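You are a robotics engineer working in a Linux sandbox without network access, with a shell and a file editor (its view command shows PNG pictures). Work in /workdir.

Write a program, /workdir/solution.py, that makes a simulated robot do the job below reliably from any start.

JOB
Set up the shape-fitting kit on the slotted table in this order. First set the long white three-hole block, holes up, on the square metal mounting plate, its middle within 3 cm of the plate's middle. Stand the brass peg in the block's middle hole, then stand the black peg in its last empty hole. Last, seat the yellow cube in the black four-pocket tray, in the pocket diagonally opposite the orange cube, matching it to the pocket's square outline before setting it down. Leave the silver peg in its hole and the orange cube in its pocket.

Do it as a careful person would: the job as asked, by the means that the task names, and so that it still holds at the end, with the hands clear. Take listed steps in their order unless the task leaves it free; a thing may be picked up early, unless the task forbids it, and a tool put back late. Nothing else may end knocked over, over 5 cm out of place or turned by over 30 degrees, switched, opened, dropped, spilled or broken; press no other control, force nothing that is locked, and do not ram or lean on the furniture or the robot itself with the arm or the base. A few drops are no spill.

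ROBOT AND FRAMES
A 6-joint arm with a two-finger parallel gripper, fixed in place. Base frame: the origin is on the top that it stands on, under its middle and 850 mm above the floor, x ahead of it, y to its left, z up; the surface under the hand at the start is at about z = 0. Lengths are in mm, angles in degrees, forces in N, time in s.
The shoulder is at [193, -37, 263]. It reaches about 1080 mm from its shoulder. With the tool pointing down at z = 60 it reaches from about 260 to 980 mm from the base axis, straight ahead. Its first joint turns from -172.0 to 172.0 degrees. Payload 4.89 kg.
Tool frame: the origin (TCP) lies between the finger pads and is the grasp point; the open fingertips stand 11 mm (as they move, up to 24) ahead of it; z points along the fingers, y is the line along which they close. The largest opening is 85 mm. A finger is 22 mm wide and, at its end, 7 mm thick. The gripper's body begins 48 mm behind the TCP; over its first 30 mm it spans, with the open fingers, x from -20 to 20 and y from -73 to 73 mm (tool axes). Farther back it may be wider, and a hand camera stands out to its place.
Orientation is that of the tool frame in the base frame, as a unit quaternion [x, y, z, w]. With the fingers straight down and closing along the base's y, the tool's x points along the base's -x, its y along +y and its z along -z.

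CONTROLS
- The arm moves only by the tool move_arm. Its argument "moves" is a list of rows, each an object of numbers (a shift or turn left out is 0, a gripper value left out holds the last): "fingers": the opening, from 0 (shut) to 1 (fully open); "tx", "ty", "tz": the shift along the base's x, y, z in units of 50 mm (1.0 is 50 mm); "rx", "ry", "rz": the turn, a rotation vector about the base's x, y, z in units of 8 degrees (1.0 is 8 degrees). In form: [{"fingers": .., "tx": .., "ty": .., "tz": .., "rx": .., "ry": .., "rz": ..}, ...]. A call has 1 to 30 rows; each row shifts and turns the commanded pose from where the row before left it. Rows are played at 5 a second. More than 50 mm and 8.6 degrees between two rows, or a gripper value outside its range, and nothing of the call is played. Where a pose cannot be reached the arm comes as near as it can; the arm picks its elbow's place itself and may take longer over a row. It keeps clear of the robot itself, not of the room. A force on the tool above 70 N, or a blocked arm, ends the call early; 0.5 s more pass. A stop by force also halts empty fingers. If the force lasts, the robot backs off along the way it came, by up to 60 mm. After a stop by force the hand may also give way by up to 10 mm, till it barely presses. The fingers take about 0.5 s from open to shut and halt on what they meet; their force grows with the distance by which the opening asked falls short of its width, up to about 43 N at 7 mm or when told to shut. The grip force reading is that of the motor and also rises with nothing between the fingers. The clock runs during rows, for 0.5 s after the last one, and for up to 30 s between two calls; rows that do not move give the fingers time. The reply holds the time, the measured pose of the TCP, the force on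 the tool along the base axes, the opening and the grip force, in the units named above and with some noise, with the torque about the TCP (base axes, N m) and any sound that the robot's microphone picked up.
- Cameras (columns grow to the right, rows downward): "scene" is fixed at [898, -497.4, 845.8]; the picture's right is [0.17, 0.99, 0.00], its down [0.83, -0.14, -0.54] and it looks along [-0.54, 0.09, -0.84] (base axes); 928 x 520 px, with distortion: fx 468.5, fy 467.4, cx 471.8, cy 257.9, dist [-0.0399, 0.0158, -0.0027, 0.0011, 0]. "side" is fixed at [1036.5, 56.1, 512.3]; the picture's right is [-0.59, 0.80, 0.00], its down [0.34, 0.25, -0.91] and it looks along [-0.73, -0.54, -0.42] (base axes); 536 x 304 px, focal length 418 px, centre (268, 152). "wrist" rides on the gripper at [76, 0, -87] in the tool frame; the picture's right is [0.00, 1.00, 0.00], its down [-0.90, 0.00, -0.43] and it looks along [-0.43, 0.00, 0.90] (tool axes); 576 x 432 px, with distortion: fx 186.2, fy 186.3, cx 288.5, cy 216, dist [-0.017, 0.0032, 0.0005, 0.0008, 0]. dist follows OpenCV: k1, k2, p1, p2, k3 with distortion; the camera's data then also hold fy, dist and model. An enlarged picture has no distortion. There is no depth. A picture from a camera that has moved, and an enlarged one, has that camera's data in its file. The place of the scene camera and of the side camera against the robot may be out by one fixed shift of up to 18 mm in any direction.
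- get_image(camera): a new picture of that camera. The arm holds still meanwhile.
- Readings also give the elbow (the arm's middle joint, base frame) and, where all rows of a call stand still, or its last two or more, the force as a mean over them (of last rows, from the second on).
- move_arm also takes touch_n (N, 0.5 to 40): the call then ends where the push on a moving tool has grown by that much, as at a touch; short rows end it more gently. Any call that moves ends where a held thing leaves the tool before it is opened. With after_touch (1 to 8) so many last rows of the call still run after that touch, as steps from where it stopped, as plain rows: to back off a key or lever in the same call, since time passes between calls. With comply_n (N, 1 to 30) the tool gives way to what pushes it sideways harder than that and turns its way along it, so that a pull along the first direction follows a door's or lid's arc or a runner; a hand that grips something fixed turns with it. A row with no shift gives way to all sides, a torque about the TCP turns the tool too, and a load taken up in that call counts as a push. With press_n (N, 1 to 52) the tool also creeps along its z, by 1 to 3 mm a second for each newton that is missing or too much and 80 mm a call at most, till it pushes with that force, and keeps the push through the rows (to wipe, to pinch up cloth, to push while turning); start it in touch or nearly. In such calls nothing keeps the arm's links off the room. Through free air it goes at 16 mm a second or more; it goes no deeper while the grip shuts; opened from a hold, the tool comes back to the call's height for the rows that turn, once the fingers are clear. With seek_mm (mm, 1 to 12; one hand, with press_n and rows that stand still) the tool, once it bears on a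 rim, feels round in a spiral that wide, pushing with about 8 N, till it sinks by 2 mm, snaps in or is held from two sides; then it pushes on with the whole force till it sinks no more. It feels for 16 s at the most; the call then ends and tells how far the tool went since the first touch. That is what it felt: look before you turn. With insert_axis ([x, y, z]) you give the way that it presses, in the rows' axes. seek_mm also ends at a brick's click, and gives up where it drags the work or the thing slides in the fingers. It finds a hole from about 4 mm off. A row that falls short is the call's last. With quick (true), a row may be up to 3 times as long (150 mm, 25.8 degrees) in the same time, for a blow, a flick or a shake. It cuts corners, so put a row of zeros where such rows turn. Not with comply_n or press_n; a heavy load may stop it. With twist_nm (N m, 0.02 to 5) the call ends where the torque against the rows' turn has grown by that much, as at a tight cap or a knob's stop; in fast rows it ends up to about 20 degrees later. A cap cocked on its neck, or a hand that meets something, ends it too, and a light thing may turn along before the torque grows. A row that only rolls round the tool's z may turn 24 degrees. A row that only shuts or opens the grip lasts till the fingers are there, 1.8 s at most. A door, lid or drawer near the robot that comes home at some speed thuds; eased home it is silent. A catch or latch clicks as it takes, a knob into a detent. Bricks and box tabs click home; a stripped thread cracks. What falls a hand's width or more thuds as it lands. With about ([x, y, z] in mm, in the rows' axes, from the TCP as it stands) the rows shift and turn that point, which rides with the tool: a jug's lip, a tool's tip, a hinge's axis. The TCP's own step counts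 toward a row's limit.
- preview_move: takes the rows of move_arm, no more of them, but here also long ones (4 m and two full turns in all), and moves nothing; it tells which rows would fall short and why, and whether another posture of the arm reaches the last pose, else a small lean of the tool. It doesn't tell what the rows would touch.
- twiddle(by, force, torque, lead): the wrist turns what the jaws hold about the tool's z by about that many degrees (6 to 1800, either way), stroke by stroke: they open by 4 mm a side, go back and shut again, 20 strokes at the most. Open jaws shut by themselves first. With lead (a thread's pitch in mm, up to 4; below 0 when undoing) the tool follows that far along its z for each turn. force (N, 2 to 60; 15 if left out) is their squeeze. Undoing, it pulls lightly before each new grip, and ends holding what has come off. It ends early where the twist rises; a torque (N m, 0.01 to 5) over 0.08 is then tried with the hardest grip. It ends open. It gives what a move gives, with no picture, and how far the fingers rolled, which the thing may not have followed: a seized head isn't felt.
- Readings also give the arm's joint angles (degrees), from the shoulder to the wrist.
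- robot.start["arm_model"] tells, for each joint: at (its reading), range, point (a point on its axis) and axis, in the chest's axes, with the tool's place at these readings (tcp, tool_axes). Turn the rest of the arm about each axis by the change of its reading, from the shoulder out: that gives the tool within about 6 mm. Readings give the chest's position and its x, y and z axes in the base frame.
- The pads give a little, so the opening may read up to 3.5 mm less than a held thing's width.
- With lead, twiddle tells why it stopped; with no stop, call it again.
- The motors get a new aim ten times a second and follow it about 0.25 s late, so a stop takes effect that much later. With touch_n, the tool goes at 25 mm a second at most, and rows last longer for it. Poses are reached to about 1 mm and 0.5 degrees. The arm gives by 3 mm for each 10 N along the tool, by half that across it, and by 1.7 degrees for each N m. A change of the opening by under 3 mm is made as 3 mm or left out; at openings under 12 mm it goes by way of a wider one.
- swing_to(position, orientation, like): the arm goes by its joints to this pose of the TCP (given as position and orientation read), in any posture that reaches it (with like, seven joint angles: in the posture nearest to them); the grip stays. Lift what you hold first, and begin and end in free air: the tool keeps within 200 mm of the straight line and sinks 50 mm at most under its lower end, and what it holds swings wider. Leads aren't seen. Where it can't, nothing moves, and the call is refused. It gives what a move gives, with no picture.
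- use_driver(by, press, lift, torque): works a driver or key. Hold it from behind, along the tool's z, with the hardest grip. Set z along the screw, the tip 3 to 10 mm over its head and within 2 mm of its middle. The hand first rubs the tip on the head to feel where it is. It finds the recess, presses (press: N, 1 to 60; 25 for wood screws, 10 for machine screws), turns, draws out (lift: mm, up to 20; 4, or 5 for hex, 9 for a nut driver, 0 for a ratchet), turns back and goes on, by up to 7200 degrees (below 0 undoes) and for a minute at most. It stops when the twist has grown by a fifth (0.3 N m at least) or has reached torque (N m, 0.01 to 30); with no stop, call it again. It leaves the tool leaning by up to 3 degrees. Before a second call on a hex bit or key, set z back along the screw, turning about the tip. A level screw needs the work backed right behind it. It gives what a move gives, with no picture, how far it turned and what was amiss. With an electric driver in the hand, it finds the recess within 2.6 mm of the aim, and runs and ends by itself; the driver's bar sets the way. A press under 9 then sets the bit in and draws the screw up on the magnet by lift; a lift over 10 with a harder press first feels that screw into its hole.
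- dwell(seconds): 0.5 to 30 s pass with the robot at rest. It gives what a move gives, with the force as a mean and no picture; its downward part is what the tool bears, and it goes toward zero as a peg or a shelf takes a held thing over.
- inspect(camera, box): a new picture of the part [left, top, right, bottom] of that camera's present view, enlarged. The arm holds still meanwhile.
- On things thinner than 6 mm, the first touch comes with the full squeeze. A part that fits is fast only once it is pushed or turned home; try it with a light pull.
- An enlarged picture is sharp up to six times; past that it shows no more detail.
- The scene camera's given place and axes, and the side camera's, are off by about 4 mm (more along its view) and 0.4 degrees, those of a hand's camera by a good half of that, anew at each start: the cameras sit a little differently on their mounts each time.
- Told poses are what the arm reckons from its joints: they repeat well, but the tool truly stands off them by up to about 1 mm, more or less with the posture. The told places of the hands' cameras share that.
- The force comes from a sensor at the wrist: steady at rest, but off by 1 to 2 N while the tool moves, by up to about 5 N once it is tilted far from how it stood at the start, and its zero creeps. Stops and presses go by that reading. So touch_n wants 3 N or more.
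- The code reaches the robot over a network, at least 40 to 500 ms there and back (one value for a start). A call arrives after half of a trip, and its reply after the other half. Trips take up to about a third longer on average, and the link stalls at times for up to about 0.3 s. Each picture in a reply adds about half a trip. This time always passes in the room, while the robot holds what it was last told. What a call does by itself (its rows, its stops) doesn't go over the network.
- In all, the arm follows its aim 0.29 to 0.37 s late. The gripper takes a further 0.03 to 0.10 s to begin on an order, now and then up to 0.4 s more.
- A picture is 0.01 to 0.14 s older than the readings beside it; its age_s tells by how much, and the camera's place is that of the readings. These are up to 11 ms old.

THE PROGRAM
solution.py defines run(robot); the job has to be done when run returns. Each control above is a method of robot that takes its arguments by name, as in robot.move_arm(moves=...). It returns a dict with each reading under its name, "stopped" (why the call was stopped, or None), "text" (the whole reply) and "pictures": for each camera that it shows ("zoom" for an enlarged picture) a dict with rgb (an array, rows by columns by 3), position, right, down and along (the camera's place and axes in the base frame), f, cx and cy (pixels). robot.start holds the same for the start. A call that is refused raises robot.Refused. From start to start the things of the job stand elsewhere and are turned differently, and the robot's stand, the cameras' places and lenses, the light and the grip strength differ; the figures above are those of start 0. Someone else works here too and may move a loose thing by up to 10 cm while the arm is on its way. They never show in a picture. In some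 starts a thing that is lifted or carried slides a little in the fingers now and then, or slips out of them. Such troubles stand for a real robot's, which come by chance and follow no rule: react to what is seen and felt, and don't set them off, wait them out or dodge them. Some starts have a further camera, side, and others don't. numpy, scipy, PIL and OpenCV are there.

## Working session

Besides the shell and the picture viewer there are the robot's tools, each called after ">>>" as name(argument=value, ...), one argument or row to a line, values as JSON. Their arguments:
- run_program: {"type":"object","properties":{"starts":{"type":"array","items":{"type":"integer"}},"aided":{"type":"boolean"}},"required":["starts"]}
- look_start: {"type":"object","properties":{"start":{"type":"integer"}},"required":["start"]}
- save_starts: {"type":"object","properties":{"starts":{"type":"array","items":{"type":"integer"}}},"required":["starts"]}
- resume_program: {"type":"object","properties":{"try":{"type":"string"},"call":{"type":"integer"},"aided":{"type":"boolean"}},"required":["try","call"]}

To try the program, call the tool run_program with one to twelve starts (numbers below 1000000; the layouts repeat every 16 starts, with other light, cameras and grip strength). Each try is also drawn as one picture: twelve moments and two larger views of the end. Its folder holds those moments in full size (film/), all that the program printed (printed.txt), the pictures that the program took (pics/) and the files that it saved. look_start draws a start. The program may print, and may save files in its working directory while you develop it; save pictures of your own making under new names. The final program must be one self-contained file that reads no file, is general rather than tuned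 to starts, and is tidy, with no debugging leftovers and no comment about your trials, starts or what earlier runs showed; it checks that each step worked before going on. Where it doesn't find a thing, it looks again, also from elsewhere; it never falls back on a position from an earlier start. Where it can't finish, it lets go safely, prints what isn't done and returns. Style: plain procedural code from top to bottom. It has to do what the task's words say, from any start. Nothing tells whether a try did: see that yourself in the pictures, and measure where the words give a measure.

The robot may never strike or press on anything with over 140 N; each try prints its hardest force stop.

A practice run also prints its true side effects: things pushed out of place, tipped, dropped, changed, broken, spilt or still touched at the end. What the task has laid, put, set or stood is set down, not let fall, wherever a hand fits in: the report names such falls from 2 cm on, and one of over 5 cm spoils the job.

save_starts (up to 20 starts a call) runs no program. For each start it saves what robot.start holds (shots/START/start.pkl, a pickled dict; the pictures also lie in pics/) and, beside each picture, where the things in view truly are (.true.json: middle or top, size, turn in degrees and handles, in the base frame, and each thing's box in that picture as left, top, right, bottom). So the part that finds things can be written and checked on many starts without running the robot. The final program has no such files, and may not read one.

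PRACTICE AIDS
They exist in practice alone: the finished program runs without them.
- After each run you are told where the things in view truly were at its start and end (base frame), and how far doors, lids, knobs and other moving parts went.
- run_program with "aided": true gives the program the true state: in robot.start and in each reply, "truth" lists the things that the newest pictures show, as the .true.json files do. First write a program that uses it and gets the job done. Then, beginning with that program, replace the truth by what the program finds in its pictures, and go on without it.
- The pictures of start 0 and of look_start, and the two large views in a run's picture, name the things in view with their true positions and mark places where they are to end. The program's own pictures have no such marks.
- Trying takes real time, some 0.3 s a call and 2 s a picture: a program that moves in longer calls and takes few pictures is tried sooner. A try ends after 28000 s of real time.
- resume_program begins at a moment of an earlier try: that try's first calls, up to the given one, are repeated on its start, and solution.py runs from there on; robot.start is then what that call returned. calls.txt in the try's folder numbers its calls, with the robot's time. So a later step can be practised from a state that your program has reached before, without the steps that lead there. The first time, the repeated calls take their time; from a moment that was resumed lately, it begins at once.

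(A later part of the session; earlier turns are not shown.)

>>> run_program(
  starts=[17,20,22,24,25,26,27,28,30,31,11,9],
  aided=true,
)

```text
start 17: the program ran to its end; ended at 829 s after 446 calls; force stops 0; side effects: none; picture: runs/009_start17/film.png
truly, at the start (base frame, mm): peg block middle [437.0, -161.0, 15.0], turned 90.0 degrees; mounting plate top [215.0, -552.0, 15.0], turned 90.0 degrees; brass peg middle [325.0, -200.0, 30.0], turned 90.0 degrees; peg block's middle hole top [437.0, -161.0, 5.0], turned 90.0 degrees; plastic peg middle [558.0, -310.0, 30.0], turned -71.0 degrees; peg block's right hole top [437.0, -116.0, 5.0], turned 90.0 degrees; yellow cube middle [651.0, -635.0, 25.0], turned -2.0 degrees; pallet's back right pocket top [516.0, -521.0, 4.0], turned 90.0 degrees; hopper lid middle [653.0, -172.0, 148.0], turned to -0.0 degrees (shut 0.0, open 110.0); socket screw middle [645.0, -147.0, 104.0], turned 125.0 degrees; feeder power switch middle [571.0, -192.0, 115.0], turned to -12.0 degrees (shut -12.0, open 12.0); socket screw middle [610.0, -176.0, 104.0], turned 173.0 degrees; socket screw middle [654.0, -201.0, 104.0], turned 95.0 degrees; feeder cord middle [555.0, -70.0, 14.0]; feeder plug middle [702.0, -61.0, 29.0], turned 90.0 degrees; screw feeder middle [670.0, -172.0, 75.0], turned 90.0 degrees
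truly, at the end (base frame, mm): peg block middle [214.0, -552.0, 30.0], turned 89.0 degrees; mounting plate top [215.0, -552.0, 15.0], turned 90.0 degrees; brass peg middle [214.0, -552.0, 50.0], turned 60.0 degrees; peg block's middle hole top [214.0, -552.0, 20.0], turned 89.0 degrees; plastic peg middle [214.0, -506.0, 50.0], turned -138.0 degrees; peg block's right hole top [215.0, -507.0, 20.0], turned 89.0 degrees; yellow cube middle [515.0, -520.0, 29.0], turned -90.0 degrees; pallet's back right pocket top [515.0, -521.0, 4.0], turned 90.0 degrees; aluminium peg middle [213.0, -597.0, 50.0], turned 80.0 degrees; red cube middle [202.0, -824.0, 25.0], turned 68.0 degrees; cube pallet middle [545.0, -550.0, 9.0], turned 90.0 degrees; orange cube middle [574.0, -580.0, 29.0], turned 90.0 degrees
truly, parts that move: hopper lid turns from 0 (shut) to 110 (open) degrees: -0 at the start, -0 to -0 on the way, -0 at the end; feeder power switch turns from -12 (shut) to 12 (open) degrees: -12 at the start, -12 to -12 on the way, -12 at the end; emergency stop button slides from 0 (shut) to 5 (open) mm: 0 at the start, 0 to 0 on the way, 0 at the end
Trouble: the block slipped out of the fingers.
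Trouble: the block slipped out of the fingers.
The block is in place.
The brass peg is in place.
Trouble: the black peg slipped out of the fingers.
Trouble: the black peg slipped out of the fingers.
Trouble: the black peg slipped out of the fingers.
Trouble: the black peg slipped out of the fingers.
The black peg is in place.
The yellow cube is in place.
The kit is set up.

start 20: the program ran to its end; ended at 368 s after 192 calls; force stops 0; side effects: none; picture: runs/009_start20/film.png
truly, at the start (base frame, mm): peg block middle [541.0, -150.0, 15.0], turned 0.0 degrees; mounting plate top [348.0, -215.0, 15.0], turned 0.0 degrees; brass peg middle [700.0, -325.0, 30.0], turned 0.0 degrees; peg block's middle hole top [541.0, -150.0, 5.0], turned 0.0 degrees; plastic peg middle [758.0, -439.0, 30.0], turned -18.0 degrees; peg block's right hole top [586.0, -150.0, 5.0], turned 0.0 degrees; yellow cube middle [77.0, -714.0, 25.0], turned 23.0 degrees; pallet's back right pocket top [379.0, -516.0, 4.0], turned 0.0 degrees; cube pallet middle [350.0, -545.0, 9.0], turned 0.0 degrees; orange cube middle [320.0, -575.0, 29.0], turned 0.0 degrees; aluminium peg middle [496.0, -150.0, 35.0], turned 0.0 degrees; feeder power switch middle [708.0, -571.0, 115.0], turned to -12.0 degrees (shut -12.0, open 12.0); socket screw middle [699.0, -654.0, 104.0], turned 5.0 degrees; hopper lid middle [728.0, -653.0, 148.0], turned to -0.0 degrees (shut 0.0, open 110.0); socket screw middle [753.0, -645.0, 104.0], turned 35.0 degrees
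truly, at the end (base frame, mm): peg block middle [349.0, -214.0, 30.0], turned 0.0 degrees; mounting plate top [348.0, -215.0, 15.0], turned 0.0 degrees; brass peg middle [349.0, -214.0, 50.0], turned -135.0 degrees; peg block's middle hole top [349.0, -214.0, 20.0], turned 0.0 degrees; plastic peg middle [394.0, -214.0, 50.0], turned -153.0 degrees; peg block's right hole top [394.0, -214.0, 20.0], turned 0.0 degrees; yellow cube middle [380.0, -516.0, 29.0], turned 0.0 degrees; pallet's back right pocket top [380.0, -516.0, 4.0], turned 0.0 degrees; aluminium peg middle [304.0, -214.0, 50.0], turned 0.0 degrees; red cube middle [76.0, -202.0, 25.0], turned -22.0 degrees
truly, parts that move: feeder power switch turns from -12 (shut) to 12 (open) degrees: -12 at the start, -12 to -12 on the way, -12 at the end; hopper lid turns from 0 (shut) to 110 (open) degrees: -0 at the start, -0 to -0 on the way, -0 at the end; emergency stop button slides from 0 (shut) to 5 (open) mm: 0 at the start, 0 to 0 on the way, 0 at the end; pendant power button slides from 0 (shut) to 2 (open) mm: -0 at the start, -0 to -0 on the way, -0 at the end; upper table drawer slides from 0 (shut) to 360 (open) mm: 0 at the start, 0 to 0 on the way, 0 at the end
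The block is in place.
The brass peg is in place.
The black peg is in place.
The yellow cube is in place.
The kit is set up.

start 22: the program ran to its end; ended at 353 s after 180 calls; force stops 0; side effects: none; picture: runs/009_start22/film.png
truly, at the start (base frame, mm): peg block middle [552.0, -229.0, 15.0], turned 0.0 degrees; mounting plate top [248.0, -215.0, 15.0], turned 0.0 degrees; brass peg middle [600.0, -325.0, 30.0], turned 0.0 degrees; peg block's middle hole top [552.0, -229.0, 5.0], turned 0.0 degrees; plastic peg middle [399.0, -454.0, 30.0], turned 62.0 degrees; peg block's right hole top [597.0, -229.0, 5.0], turned 0.0 degrees; yellow cube middle [199.0, -684.0, 25.0], turned -101.0 degrees; pallet's back right pocket top [279.0, -516.0, 4.0], turned 0.0 degrees; aluminium peg middle [507.0, -229.0, 35.0], turned 0.0 degrees; feeder power switch middle [608.0, -571.0, 115.0], turned to -12.0 degrees (shut -12.0, open 12.0); hopper lid middle [628.0, -653.0, 148.0], turned to -0.0 degrees (shut 0.0, open 110.0); feeder cord middle [730.0, -555.0, 14.0]; socket screw middle [599.0, -654.0, 104.0], turned 5.0 degrees
truly, at the end (base frame, mm): peg block middle [248.0, -214.0, 30.0], turned 0.0 degrees; mounting plate top [248.0, -215.0, 15.0], turned 0.0 degrees; brass peg middle [249.0, -214.0, 50.0], turned -136.0 degrees; peg block's middle hole top [248.0, -214.0, 20.0], turned 0.0 degrees; plastic peg middle [293.0, -215.0, 50.0], turned -59.0 degrees; peg block's right hole top [293.0, -215.0, 20.0], turned 0.0 degrees; yellow cube middle [280.0, -516.0, 29.0], turned -90.0 degrees; pallet's back right pocket top [280.0, -516.0, 4.0], turned 0.0 degrees; aluminium peg middle [203.0, -214.0, 50.0], turned 0.0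 degrees; red cube middle [-24.0, -202.0, 25.0], turned -22.0 degrees
truly, parts that move: feeder power switch turns from -12 (shut) to 12 (open) degrees: -12 at the start, -12 to -12 on the way, -12 at the end; hopper lid turns from 0 (shut) to 110 (open) degrees: -0 at the start, -0 to -0 on the way, -0 at the end; emergency stop button slides from 0 (shut) to 5 (open) mm: 0 at the start, 0 to 0 on the way, 0 at the end; pendant power button slides from 0 (shut) to 2 (open) mm: -0 at the start, -0 to -0 on the way, -0 at the end
The block is in place.
The brass peg is in place.
The black peg is in place.
The yellow cube is in place.
The kit is set up.

start 24: the program ran to its end; ended at 399 s after 232 calls; force stops 0; side effects: none; picture: runs/009_start24/film.png
truly, at the start (base frame, mm): peg block middle [337.0, -231.0, 15.0], turned 90.0 degrees; mounting plate top [165.0, -551.0, 15.0], turned 90.0 degrees; brass peg middle [275.0, -200.0, 30.0], turned 90.0 degrees; peg block's middle hole top [337.0, -231.0, 5.0], turned 90.0 degrees; plastic peg middle [597.0, -476.0, 30.0], turned 131.0 degrees; peg block's right hole top [337.0, -186.0, 5.0], turned 90.0 degrees; yellow cube middle [625.0, -584.0, 25.0], turned 102.0 degrees; pallet's back right pocket top [466.0, -520.0, 4.0], turned 90.0 degrees; feeder power switch middle [521.0, -191.0, 115.0], turned to -12.0 degrees (shut -12.0, open 12.0); hopper lid middle [603.0, -171.0, 148.0], turned to -0.0 degrees (shut 0.0, open 110.0); socket screw middle [560.0, -176.0, 104.0], turned 173.0 degrees; socket screw middle [595.0, -147.0, 104.0], turned 125.0 degrees; socket screw middle [604.0, -201.0, 104.0], turned 95.0 degrees; screw feeder middle [620.0, -171.0, 75.0],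 turned 90.0 degrees; aluminium peg middle [337.0, -276.0, 35.0], turned 90.0 degrees; feeder cord middle [505.0, -70.0, 14.0]
truly, at the end (base frame, mm): peg block middle [164.0, -552.0, 30.0], turned 90.0 degrees; mounting plate top [165.0, -551.0, 15.0], turned 90.0 degrees; brass peg middle [164.0, -552.0, 50.0], turned 80.0 degrees; peg block's middle hole top [164.0, -552.0, 20.0], turned 90.0 degrees; plastic peg middle [164.0, -507.0, 50.0], turned 85.0 degrees; peg block's right hole top [164.0, -507.0, 20.0], turned 90.0 degrees; yellow cube middle [466.0, -521.0, 29.0], turned 90.0 degrees; pallet's back right pocket top [466.0, -520.0, 4.0], turned 90.0 degrees; aluminium peg middle [164.0, -597.0, 50.0], turned 90.0 degrees; red cube middle [152.0, -824.0, 25.0], turned 68.0 degrees; cube pallet middle [495.0, -550.0, 9.0], turned 90.0 degrees; orange cube middle [525.0, -579.0, 29.0], turned 90.0 degrees
truly, parts that move: feeder power switch turns from -12 (shut) to 12 (open) degrees: -12 at the start, -12 to -12 on the way, -12 at the end; hopper lid turns from 0 (shut) to 110 (open) degrees: -0 at the start, -0 to -0 on the way, -0 at the end; pendant power button slides from 0 (shut) to 2 (open) mm: -0 at the start, -0 to -0 on the way, -0 at the end; emergency stop button slides from 0 (shut) to 5 (open) mm: 0 at the start, 0 to 0 on the way, 0 at the end
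The block is in place.
Trouble: the brass peg slipped out of the fingers.
Trouble: the brass peg slipped out of the fingers.
The brass peg is in place.
The black peg is in place.
The yellow cube is in place.
The kit is set up.

start 25: the program ran to its end; ended at 388 s after 178 calls; force stops 0; side effects: none; picture: runs/009_start25/film.png
truly, at the start (base frame, mm): peg block middle [463.0, -171.0, 15.0], turned 0.0 degrees; mounting plate top [248.0, -215.0, 15.0], turned 0.0 degrees; brass peg middle [600.0, -325.0, 30.0], turned 0.0 degrees; peg block's middle hole top [463.0, -171.0, 5.0], turned 0.0 degrees; plastic peg middle [653.0, -459.0, 30.0], turned 74.0 degrees; peg block's right hole top [508.0, -171.0, 5.0], turned 0.0 degrees; yellow cube middle [68.0, -861.0, 25.0], turned -138.0 degrees; pallet's back right pocket top [279.0, -516.0, 4.0], turned 0.0 degrees; orange cube middle [220.0, -575.0, 29.0], turned 0.0 degrees; cube pallet middle [250.0, -545.0, 9.0], turned 0.0 degrees; blue cube middle [-49.0, -575.0, 25.0], turned 3.0 degrees
truly, at the end (base frame, mm): peg block middle [248.0, -214.0, 30.0], turned 0.0 degrees; mounting plate top [248.0, -215.0, 15.0], turned 0.0 degrees; brass peg middle [249.0, -215.0, 50.0], turned -135.0 degrees; peg block's middle hole top [248.0, -214.0, 20.0], turned 0.0 degrees; plastic peg middle [293.0, -214.0, 50.0], turned -46.0 degrees; peg block's right hole top [293.0, -214.0, 20.0], turned 0.0 degrees; yellow cube middle [280.0, -516.0, 29.0], turned -90.0 degrees; pallet's back right pocket top [280.0, -516.0, 4.0], turned 0.0 degrees; aluminium peg middle [203.0, -215.0, 50.0], turned 0.0 degrees; red cube middle [-24.0, -202.0, 25.0], turned -22.0 degrees
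truly, parts that move: feeder power switch turns from -12 (shut) to 12 (open) degrees: -12 at the start, -12 to -12 on the way, -12 at the end; hopper lid turns from 0 (shut) to 110 (open) degrees: -0 at the start, -0 to -0 on the way, -0 at the end; emergency stop button slides from 0 (shut) to 5 (open) mm: 0 at the start, 0 to 0 on the way, 0 at the end; pendant power button slides from 0 (shut) to 2 (open) mm: -0 at the start, -0 to -0 on the way, -0 at the end; upper table drawer slides from 0 (shut) to 360 (open) mm: 0 at the start, 0 to 0 on the way, 0 at the end
The block is in place.
The brass peg is in place.
The black peg is in place.
The yellow cube is in place.
The kit is set up.

start 26: the program ran to its end; ended at 396 s after 186 calls; force stops 0; side effects: none; picture: runs/009_start26/film.png
truly, at the start (base frame, mm): peg block middle [804.0, 170.0, 15.0], turned 45.0 degrees; mounting plate top [398.0, 94.0, 15.0], turned 45.0 degrees; brass peg middle [725.0, 265.0, 30.0], turned 45.0 degrees; peg block's middle hole top [804.0, 170.0, 5.0], turned 45.0 degrees; plastic peg middle [958.0, -107.0, 30.0], turned -1.0 degrees; peg block's right hole top [836.0, 202.0, 5.0], turned 45.0 degrees; yellow cube middle [518.0, -562.0, 25.0], turned 6.0 degrees; pallet's back right pocket top [633.0, -96.0, 4.0], turned 45.0 degrees; red cube middle [196.0, -89.0, 25.0], turned 23.0 degrees; cube pallet middle [633.0, -138.0, 9.0], turned 45.0 degrees; orange cube middle [633.0, -180.0, 29.0], turned 45.0 degrees; aluminium peg middle [772.0, 139.0, 35.0], turned 45.0 degrees
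truly, at the end (base frame, mm): peg block middle [399.0, 96.0, 30.0], turned 46.0 degrees; mounting plate top [398.0, 94.0, 15.0], turned 45.0 degrees; brass peg middle [400.0, 96.0, 50.0], turned -104.0 degrees; peg block's middle hole top [399.0, 96.0, 20.0], turned 46.0 degrees; plastic peg middle [431.0, 128.0, 50.0], turned 135.0 degrees; peg block's right hole top [430.0, 128.0, 20.0], turned 46.0 degrees; yellow cube middle [634.0, -97.0, 29.0], turned 45.0 degrees; pallet's back right pocket top [633.0, -96.0, 4.0], turned 45.0 degrees; aluminium peg middle [367.0, 64.0, 50.0], turned 46.0 degrees; red cube middle [196.0, -89.0, 25.0], turned 23.0 degrees
truly, parts that move: feeder power switch turns from -12 (shut) to 12 (open) degrees: -12 at the start, -12 to -12 on the way, -12 at the end; hopper lid turns from 0 (shut) to 110 (open) degrees: -0 at the start, -0 to -0 on the way, -0 at the end; pendant power button slides from 0 (shut) to 2 (open) mm: -0 at the start, -0 to -0 on the way, -0 at the end; emergency stop button slides from 0 (shut) to 5 (open) mm: 0 at the start, 0 to 0 on the way, 0 at the end; upper table drawer slides from 0 (shut) to 360 (open) mm: 0 at the start, 0 to 0 on the way, 0 at the end
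The block is in place.
The brass peg is in place.
The black peg is in place.
The yellow cube is in place.
The kit is set up.

start 27: the program ran to its end; ended at 380 s after 187 calls; force stops 0; side effects: none; picture: runs/009_start27/film.png
truly, at the start (base frame, mm): peg block middle [229.0, -272.0, 15.0], turned 90.0 degrees; mounting plate top [215.0, -551.0, 15.0], turned 90.0 degrees; brass peg middle [325.0, -200.0, 30.0], turned 90.0 degrees; peg block's middle hole top [229.0, -272.0, 5.0], turned 90.0 degrees; plastic peg middle [308.0, -326.0, 30.0], turned 179.0 degrees; peg block's right hole top [229.0, -227.0, 5.0], turned 90.0 degrees; yellow cube middle [604.0, -753.0, 25.0], turned 93.0 degrees; pallet's back right pocket top [516.0, -520.0, 4.0], turned 90.0 degrees; aluminium peg middle [229.0, -317.0, 35.0], turned 90.0 degrees; feeder power switch middle [571.0, -191.0, 115.0], turned to -12.0 degrees (shut -12.0, open 12.0); cube pallet middle [545.0, -550.0, 9.0], turned 90.0 degrees; socket screw middle [610.0, -176.0, 104.0], turned 173.0 degrees; orange cube middle [575.0, -579.0, 29.0], turned 90.0 degrees; socket screw middle [654.0, -201.0, 104.0], turned 95.0 degrees; hopper lid middle [653.0, -171.0, 148.0], turned to -0.0 degrees (shut 0.0, open 110.0); socket screw middle [645.0, -147.0, 104.0], turned 125.0 degrees
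truly, at the end (base frame, mm): peg block middle [214.0, -552.0, 30.0], turned 90.0 degrees; mounting plate top [215.0, -551.0, 15.0], turned 90.0 degrees; brass peg middle [214.0, -551.0, 50.0], turned 61.0 degrees; peg block's middle hole top [214.0, -552.0, 20.0], turned 90.0 degrees; plastic peg middle [214.0, -506.0, 50.0], turned 165.0 degrees; peg block's right hole top [214.0, -507.0, 20.0], turned 90.0 degrees; yellow cube middle [515.0, -520.0, 29.0], turned 90.0 degrees; pallet's back right pocket top [516.0, -520.0, 4.0], turned 90.0 degrees; aluminium peg middle [214.0, -597.0, 50.0], turned 90.0 degrees; red cube middle [202.0, -824.0, 25.0], turned 68.0 degrees; cube pallet middle [545.0, -550.0, 9.0], turned 90.0 degrees; orange cube middle [575.0, -579.0, 29.0], turned 90.0 degrees
truly, parts that move: feeder power switch turns from -12 (shut) to 12 (open) degrees: -12 at the start, -12 to -12 on the way, -12 at the end; hopper lid turns from 0 (shut) to 110 (open) degrees: -0 at the start, -0 to -0 on the way, -0 at the end; emergency stop button slides from 0 (shut) to 5 (open) mm: 0 at the start, 0 to 0 on the way, 0 at the end
The block is in place.
The brass peg is in place.
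The black peg is in place.
The yellow cube is in place.
The kit is set up.

start 28: the program ran to its end; ended at 434 s after 194 calls; force stops 0; side effects: none; picture: runs/009_start28/film.png
truly, at the start (base frame, mm): peg block middle [558.0, -348.0, 15.0], turned 0.0 degrees; mounting plate top [348.0, -215.0, 15.0], turned 0.0 degrees; brass peg middle [700.0, -325.0, 30.0], turned 0.0 degrees; peg block's middle hole top [558.0, -348.0, 5.0], turned 0.0 degrees; plastic peg middle [485.0, -597.0, 30.0], turned -159.0 degrees; peg block's right hole top [603.0, -348.0, 5.0], turned 0.0 degrees; yellow cube middle [62.0, -663.0, 25.0], turned 75.0 degrees; pallet's back right pocket top [379.0, -516.0, 4.0], turned 0.0 degrees; aluminium peg middle [513.0, -348.0, 35.0], turned 0.0 degrees; cube pallet middle [350.0, -545.0, 9.0], turned 0.0 degrees; orange cube middle [320.0, -575.0, 29.0], turned 0.0 degrees; feeder power switch middle [708.0, -571.0, 115.0], turned to -12.0 degrees (shut -12.0, open 12.0); socket screw middle [724.0, -610.0, 104.0], turned 83.0 degrees; red cube middle [76.0, -202.0, 25.0], turned -22.0 degrees
truly, at the end (base frame, mm): peg block middle [349.0, -214.0, 30.0], turned 0.0 degrees; mounting plate top [348.0, -215.0, 15.0], turned 0.0 degrees; brass peg middle [348.0, -214.0, 50.0], turned -136.0 degrees; peg block's middle hole top [349.0, -214.0, 20.0], turned 0.0 degrees; plastic peg middle [393.0, -215.0, 50.0], turned 80.0 degrees; peg block's right hole top [394.0, -214.0, 20.0], turned 0.0 degrees; yellow cube middle [380.0, -516.0, 29.0], turned 90.0 degrees; pallet's back right pocket top [380.0, -516.0, 4.0], turned 0.0 degrees; aluminium peg middle [304.0, -213.0, 50.0], turned 0.0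 degrees; red cube middle [76.0, -202.0, 25.0], turned -22.0 degrees
truly, parts that move: feeder power switch turns from -12 (shut) to 12 (open) degrees: -12 at the start, -12 to -12 on the way, -12 at the end; hopper lid turns from 0 (shut) to 110 (open) degrees: -0 at the start, -0 to -0 on the way, -0 at the end; emergency stop button slides from 0 (shut) to 5 (open) mm: 0 at the start, 0 to 0 on the way, 0 at the end; pendant power button slides from 0 (shut) to 2 (open) mm: -0 at the start, -0 to -0 on the way, -0 at the end
The block is in place.
The brass peg is in place.
The black peg is in place.
The yellow cube is in place.
The kit is set up.

start 30: the program ran to its end; ended at 359 s after 181 calls; force stops 0; side effects: none; picture: runs/009_start30/film.png
truly, at the start (base frame, mm): peg block middle [350.0, -391.0, 15.0], turned 90.0 degrees; mounting plate top [215.0, -551.0, 15.0], turned 90.0 degrees; brass peg middle [325.0, -200.0, 30.0], turned 90.0 degrees; peg block's middle hole top [350.0, -391.0, 5.0], turned 90.0 degrees; plastic peg middle [508.0, -193.0, 30.0], turned -125.0 degrees; peg block's right hole top [350.0, -346.0, 5.0], turned 90.0 degrees; yellow cube middle [471.0, -650.0, 25.0], turned 90.0 degrees; pallet's back right pocket top [516.0, -520.0, 4.0], turned 90.0 degrees; aluminium peg middle [351.0, -436.0, 35.0], turned 90.0 degrees; cube pallet middle [545.0, -550.0, 9.0], turned 90.0 degrees; feeder power switch middle [571.0, -191.0, 115.0], turned to -12.0 degrees (shut -12.0, open 12.0); orange cube middle [575.0, -579.0, 29.0], turned 90.0 degrees; hopper lid middle [653.0, -171.0, 148.0], turned to -0.0 degrees (shut 0.0, open 110.0); screw feeder middle [670.0, -171.0, 75.0], turned 90.0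 degrees
truly, at the end (base frame, mm): peg block middle [215.0, -551.0, 30.0], turned 90.0 degrees; mounting plate top [215.0, -551.0, 15.0], turned 90.0 degrees; brass peg middle [216.0, -551.0, 50.0], turned 60.0 degrees; peg block's middle hole top [215.0, -551.0, 20.0], turned 90.0 degrees; plastic peg middle [215.0, -507.0, 50.0], turned 145.0 degrees; peg block's right hole top [215.0, -506.0, 20.0], turned 90.0 degrees; yellow cube middle [515.0, -520.0, 29.0], turned 90.0 degrees; pallet's back right pocket top [516.0, -520.0, 4.0], turned 90.0 degrees; aluminium peg middle [215.0, -596.0, 50.0], turned 90.0 degrees; cube pallet middle [545.0, -550.0, 9.0], turned 90.0 degrees; red cube middle [202.0, -824.0, 25.0], turned 68.0 degrees; orange cube middle [575.0, -579.0, 29.0], turned 90.0 degrees
truly, parts that move: feeder power switch turns from -12 (shut) to 12 (open) degrees: -12 at the start, -12 to -12 on the way, -12 at the end; hopper lid turns from 0 (shut) to 110 (open) degrees: -0 at the start, -0 to -0 on the way, -0 at the end
The block is in place.
The brass peg is in place.
The black peg is in place.
The yellow cube is in place.
The kit is set up.

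start 31: the program ran to its end; ended at 339 s after 184 calls; force stops 0; side effects: none; picture: runs/009_start31/film.png
truly, at the start (base frame, mm): peg block middle [383.0, -506.0, 15.0], turned 90.0 degrees; mounting plate top [215.0, -551.0, 15.0], turned 90.0 degrees; brass peg middle [325.0, -200.0, 30.0], turned 90.0 degrees; peg block's middle hole top [383.0, -506.0, 5.0], turned 90.0 degrees; plastic peg middle [494.0, -411.0, 30.0], turned -47.0 degrees; peg block's right hole top [383.0, -461.0, 5.0], turned 90.0 degrees; yellow cube middle [715.0, -573.0, 25.0], turned -80.0 degrees; pallet's back right pocket top [516.0, -520.0, 4.0], turned 90.0 degrees; feeder power switch middle [571.0, -191.0, 115.0], turned to -12.0 degrees (shut -12.0, open 12.0); hopper lid middle [653.0, -171.0, 148.0], turned to -0.0 degrees (shut 0.0, open 110.0); socket screw middle [654.0, -201.0, 104.0], turned 95.0 degrees; socket screw middle [645.0, -147.0, 104.0], turned 125.0 degrees; screw feeder middle [670.0, -171.0, 75.0], turned 90.0 degrees; feeder cord middle [555.0, -70.0, 14.0]; feeder plug middle [702.0, -60.0, 29.0], turned 90.0 degrees
truly, at the end (base frame, mm): peg block middle [215.0, -551.0, 30.0], turned 90.0 degrees; mounting plate top [215.0, -551.0, 15.0], turned 90.0 degrees; brass peg middle [215.0, -551.0, 50.0], turned 61.0 degrees; peg block's middle hole top [215.0, -551.0, 20.0], turned 90.0 degrees; plastic peg middle [216.0, -506.0, 50.0], turned -76.0 degrees; peg block's right hole top [215.0, -506.0, 20.0], turned 90.0 degrees; yellow cube middle [515.0, -520.0, 29.0], turned -90.0 degrees; pallet's back right pocket top [516.0, -520.0, 4.0], turned 90.0 degrees; aluminium peg middle [216.0, -596.0, 50.0],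 turned 90.0 degrees; cube pallet middle [545.0, -550.0, 9.0], turned 90.0 degrees; red cube middle [202.0, -824.0, 25.0], turned 68.0 degrees; orange cube middle [575.0, -579.0, 29.0], turned 90.0 degrees
truly, parts that move: feeder power switch turns from -12 (shut) to 12 (open) degrees: -12 at the start, -12 to -12 on the way, -12 at the end; hopper lid turns from 0 (shut) to 110 (open) degrees: -0 at the start, -0 to -0 on the way, -0 at the end; pendant power button slides from 0 (shut) to 2 (open) mm: -0 at the start, -0 to -0 on the way, -0 at the end; emergency stop button slides from 0 (shut) to 5 (open) mm: 0 at the start, 0 to 0 on the way, 0 at the end
The block is in place.
The brass peg is in place.
The black peg is in place.
The yellow cube is in place.
The kit is set up.

start 11: the program ran to its end; ended at 390 s after 178 calls; force stops 0; side effects: none; picture: runs/009_start11/film.png
truly, at the start (base frame, mm): peg block middle [229.0, -272.0, 15.0], turned 90.0 degrees; mounting plate top [215.0, -551.0, 15.0], turned 90.0 degrees; brass peg middle [325.0, -200.0, 30.0], turned 90.0 degrees; peg block's middle hole top [229.0, -272.0, 5.0], turned 90.0 degrees; plastic peg middle [308.0, -326.0, 30.0], turned 179.0 degrees; peg block's right hole top [229.0, -227.0, 5.0], turned 90.0 degrees; yellow cube middle [604.0, -753.0, 25.0], turned 93.0 degrees; pallet's back right pocket top [516.0, -520.0, 4.0], turned 90.0 degrees; aluminium peg middle [229.0, -317.0, 35.0], turned 90.0 degrees; cube pallet middle [545.0, -550.0, 9.0], turned 90.0 degrees; orange cube middle [575.0, -579.0, 29.0], turned 90.0 degrees; feeder power switch middle [571.0, -191.0, 115.0], turned to -12.0 degrees (shut -12.0, open 12.0)
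truly, at the end (base frame, mm): peg block middle [216.0, -551.0, 30.0], turned 90.0 degrees; mounting plate top [215.0, -551.0, 15.0], turned 90.0 degrees; brass peg middle [217.0, -551.0, 50.0], turned 61.0 degrees; peg block's middle hole top [216.0, -551.0, 20.0], turned 90.0 degrees; plastic peg middle [215.0, -506.0, 50.0], turned 165.0 degrees; peg block's right hole top [216.0, -506.0, 20.0], turned 90.0 degrees; yellow cube middle [516.0, -520.0, 29.0], turned 90.0 degrees; pallet's back right pocket top [516.0, -520.0, 4.0], turned 90.0 degrees; aluminium peg middle [216.0, -596.0, 50.0], turned 90.0 degrees; cube pallet middle [545.0, -550.0, 9.0], turned 90.0 degrees; red cube middle [202.0, -824.0, 25.0], turned 68.0 degrees; orange cube middle [575.0, -579.0, 29.0], turned 90.0 degrees
truly, parts that move: feeder power switch turns from -12 (shut) to 12 (open) degrees: -12 at the start, -12 to -12 on the way, -12 at the end; hopper lid turns from 0 (shut) to 110 (open) degrees: -0 at the start, -0 to -0 on the way, -0 at the end; emergency stop button slides from 0 (shut) to 5 (open) mm: 0 at the start, 0 to 0 on the way, 0 at the end
The block is in place.
The brass peg is in place.
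The black peg is in place.
The yellow cube is in place.
The kit is set up.

start 9: the program ran to its end; ended at 424 s after 225 calls; force stops 0; side effects: none; picture: runs/009_start9/film.png
truly, at the start (base frame, mm): peg block middle [463.0, -171.0, 15.0], turned 0.0 degrees; mounting plate top [248.0, -215.0, 15.0], turned 0.0 degrees; brass peg middle [600.0, -325.0, 30.0], turned 0.0 degrees; peg block's middle hole top [463.0, -171.0, 5.0], turned 0.0 degrees; plastic peg middle [653.0, -459.0, 30.0], turned 74.0 degrees; peg block's right hole top [508.0, -171.0, 5.0], turned 0.0 degrees; yellow cube middle [68.0, -861.0, 25.0], turned -138.0 degrees; pallet's back right pocket top [279.0, -516.0, 4.0], turned 0.0 degrees; aluminium peg middle [418.0, -171.0, 35.0], turned 0.0 degrees
truly, at the end (base frame, mm): peg block middle [249.0, -214.0, 30.0], turned 0.0 degrees; mounting plate top [248.0, -215.0, 15.0], turned 0.0 degrees; brass peg middle [249.0, -214.0, 50.0], turned -135.0 degrees; peg block's middle hole top [249.0, -214.0, 20.0], turned 0.0 degrees; plastic peg middle [294.0, -214.0, 50.0], turned -117.0 degrees; peg block's right hole top [294.0, -214.0, 20.0], turned 0.0 degrees; yellow cube middle [279.0, -515.0, 29.0], turned -90.0 degrees; pallet's back right pocket top [280.0, -516.0, 4.0], turned 0.0 degrees; aluminium peg middle [204.0, -214.0, 50.0], turned 0.0 degrees
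truly, parts that move: feeder power switch turns from -12 (shut) to 12 (open) degrees: -12 at the start, -12 to -12 on the way, -12 at the end; hopper lid turns from 0 (shut) to 110 (open) degrees: -0 at the start, -0 to -0 on the way, -0 at the end; pendant power button slides from 0 (shut) to 2 (open) mm: -0 at the start, -0 to -0 on the way, -0 at the end; emergency stop button slides from 0 (shut) to 5 (open) mm: 0 at the start, 0 to 0 on the way, 0 at the end; upper table drawer slides from 0 (shut) to 360 (open) mm: 0 at the start, 0 to 0 on the way, 0 at the end
The block is in place.
The brass peg is in place.
Trouble: the black peg slipped out of the fingers.
The black peg is in place.
The yellow cube is in place.
The kit is set up.
```

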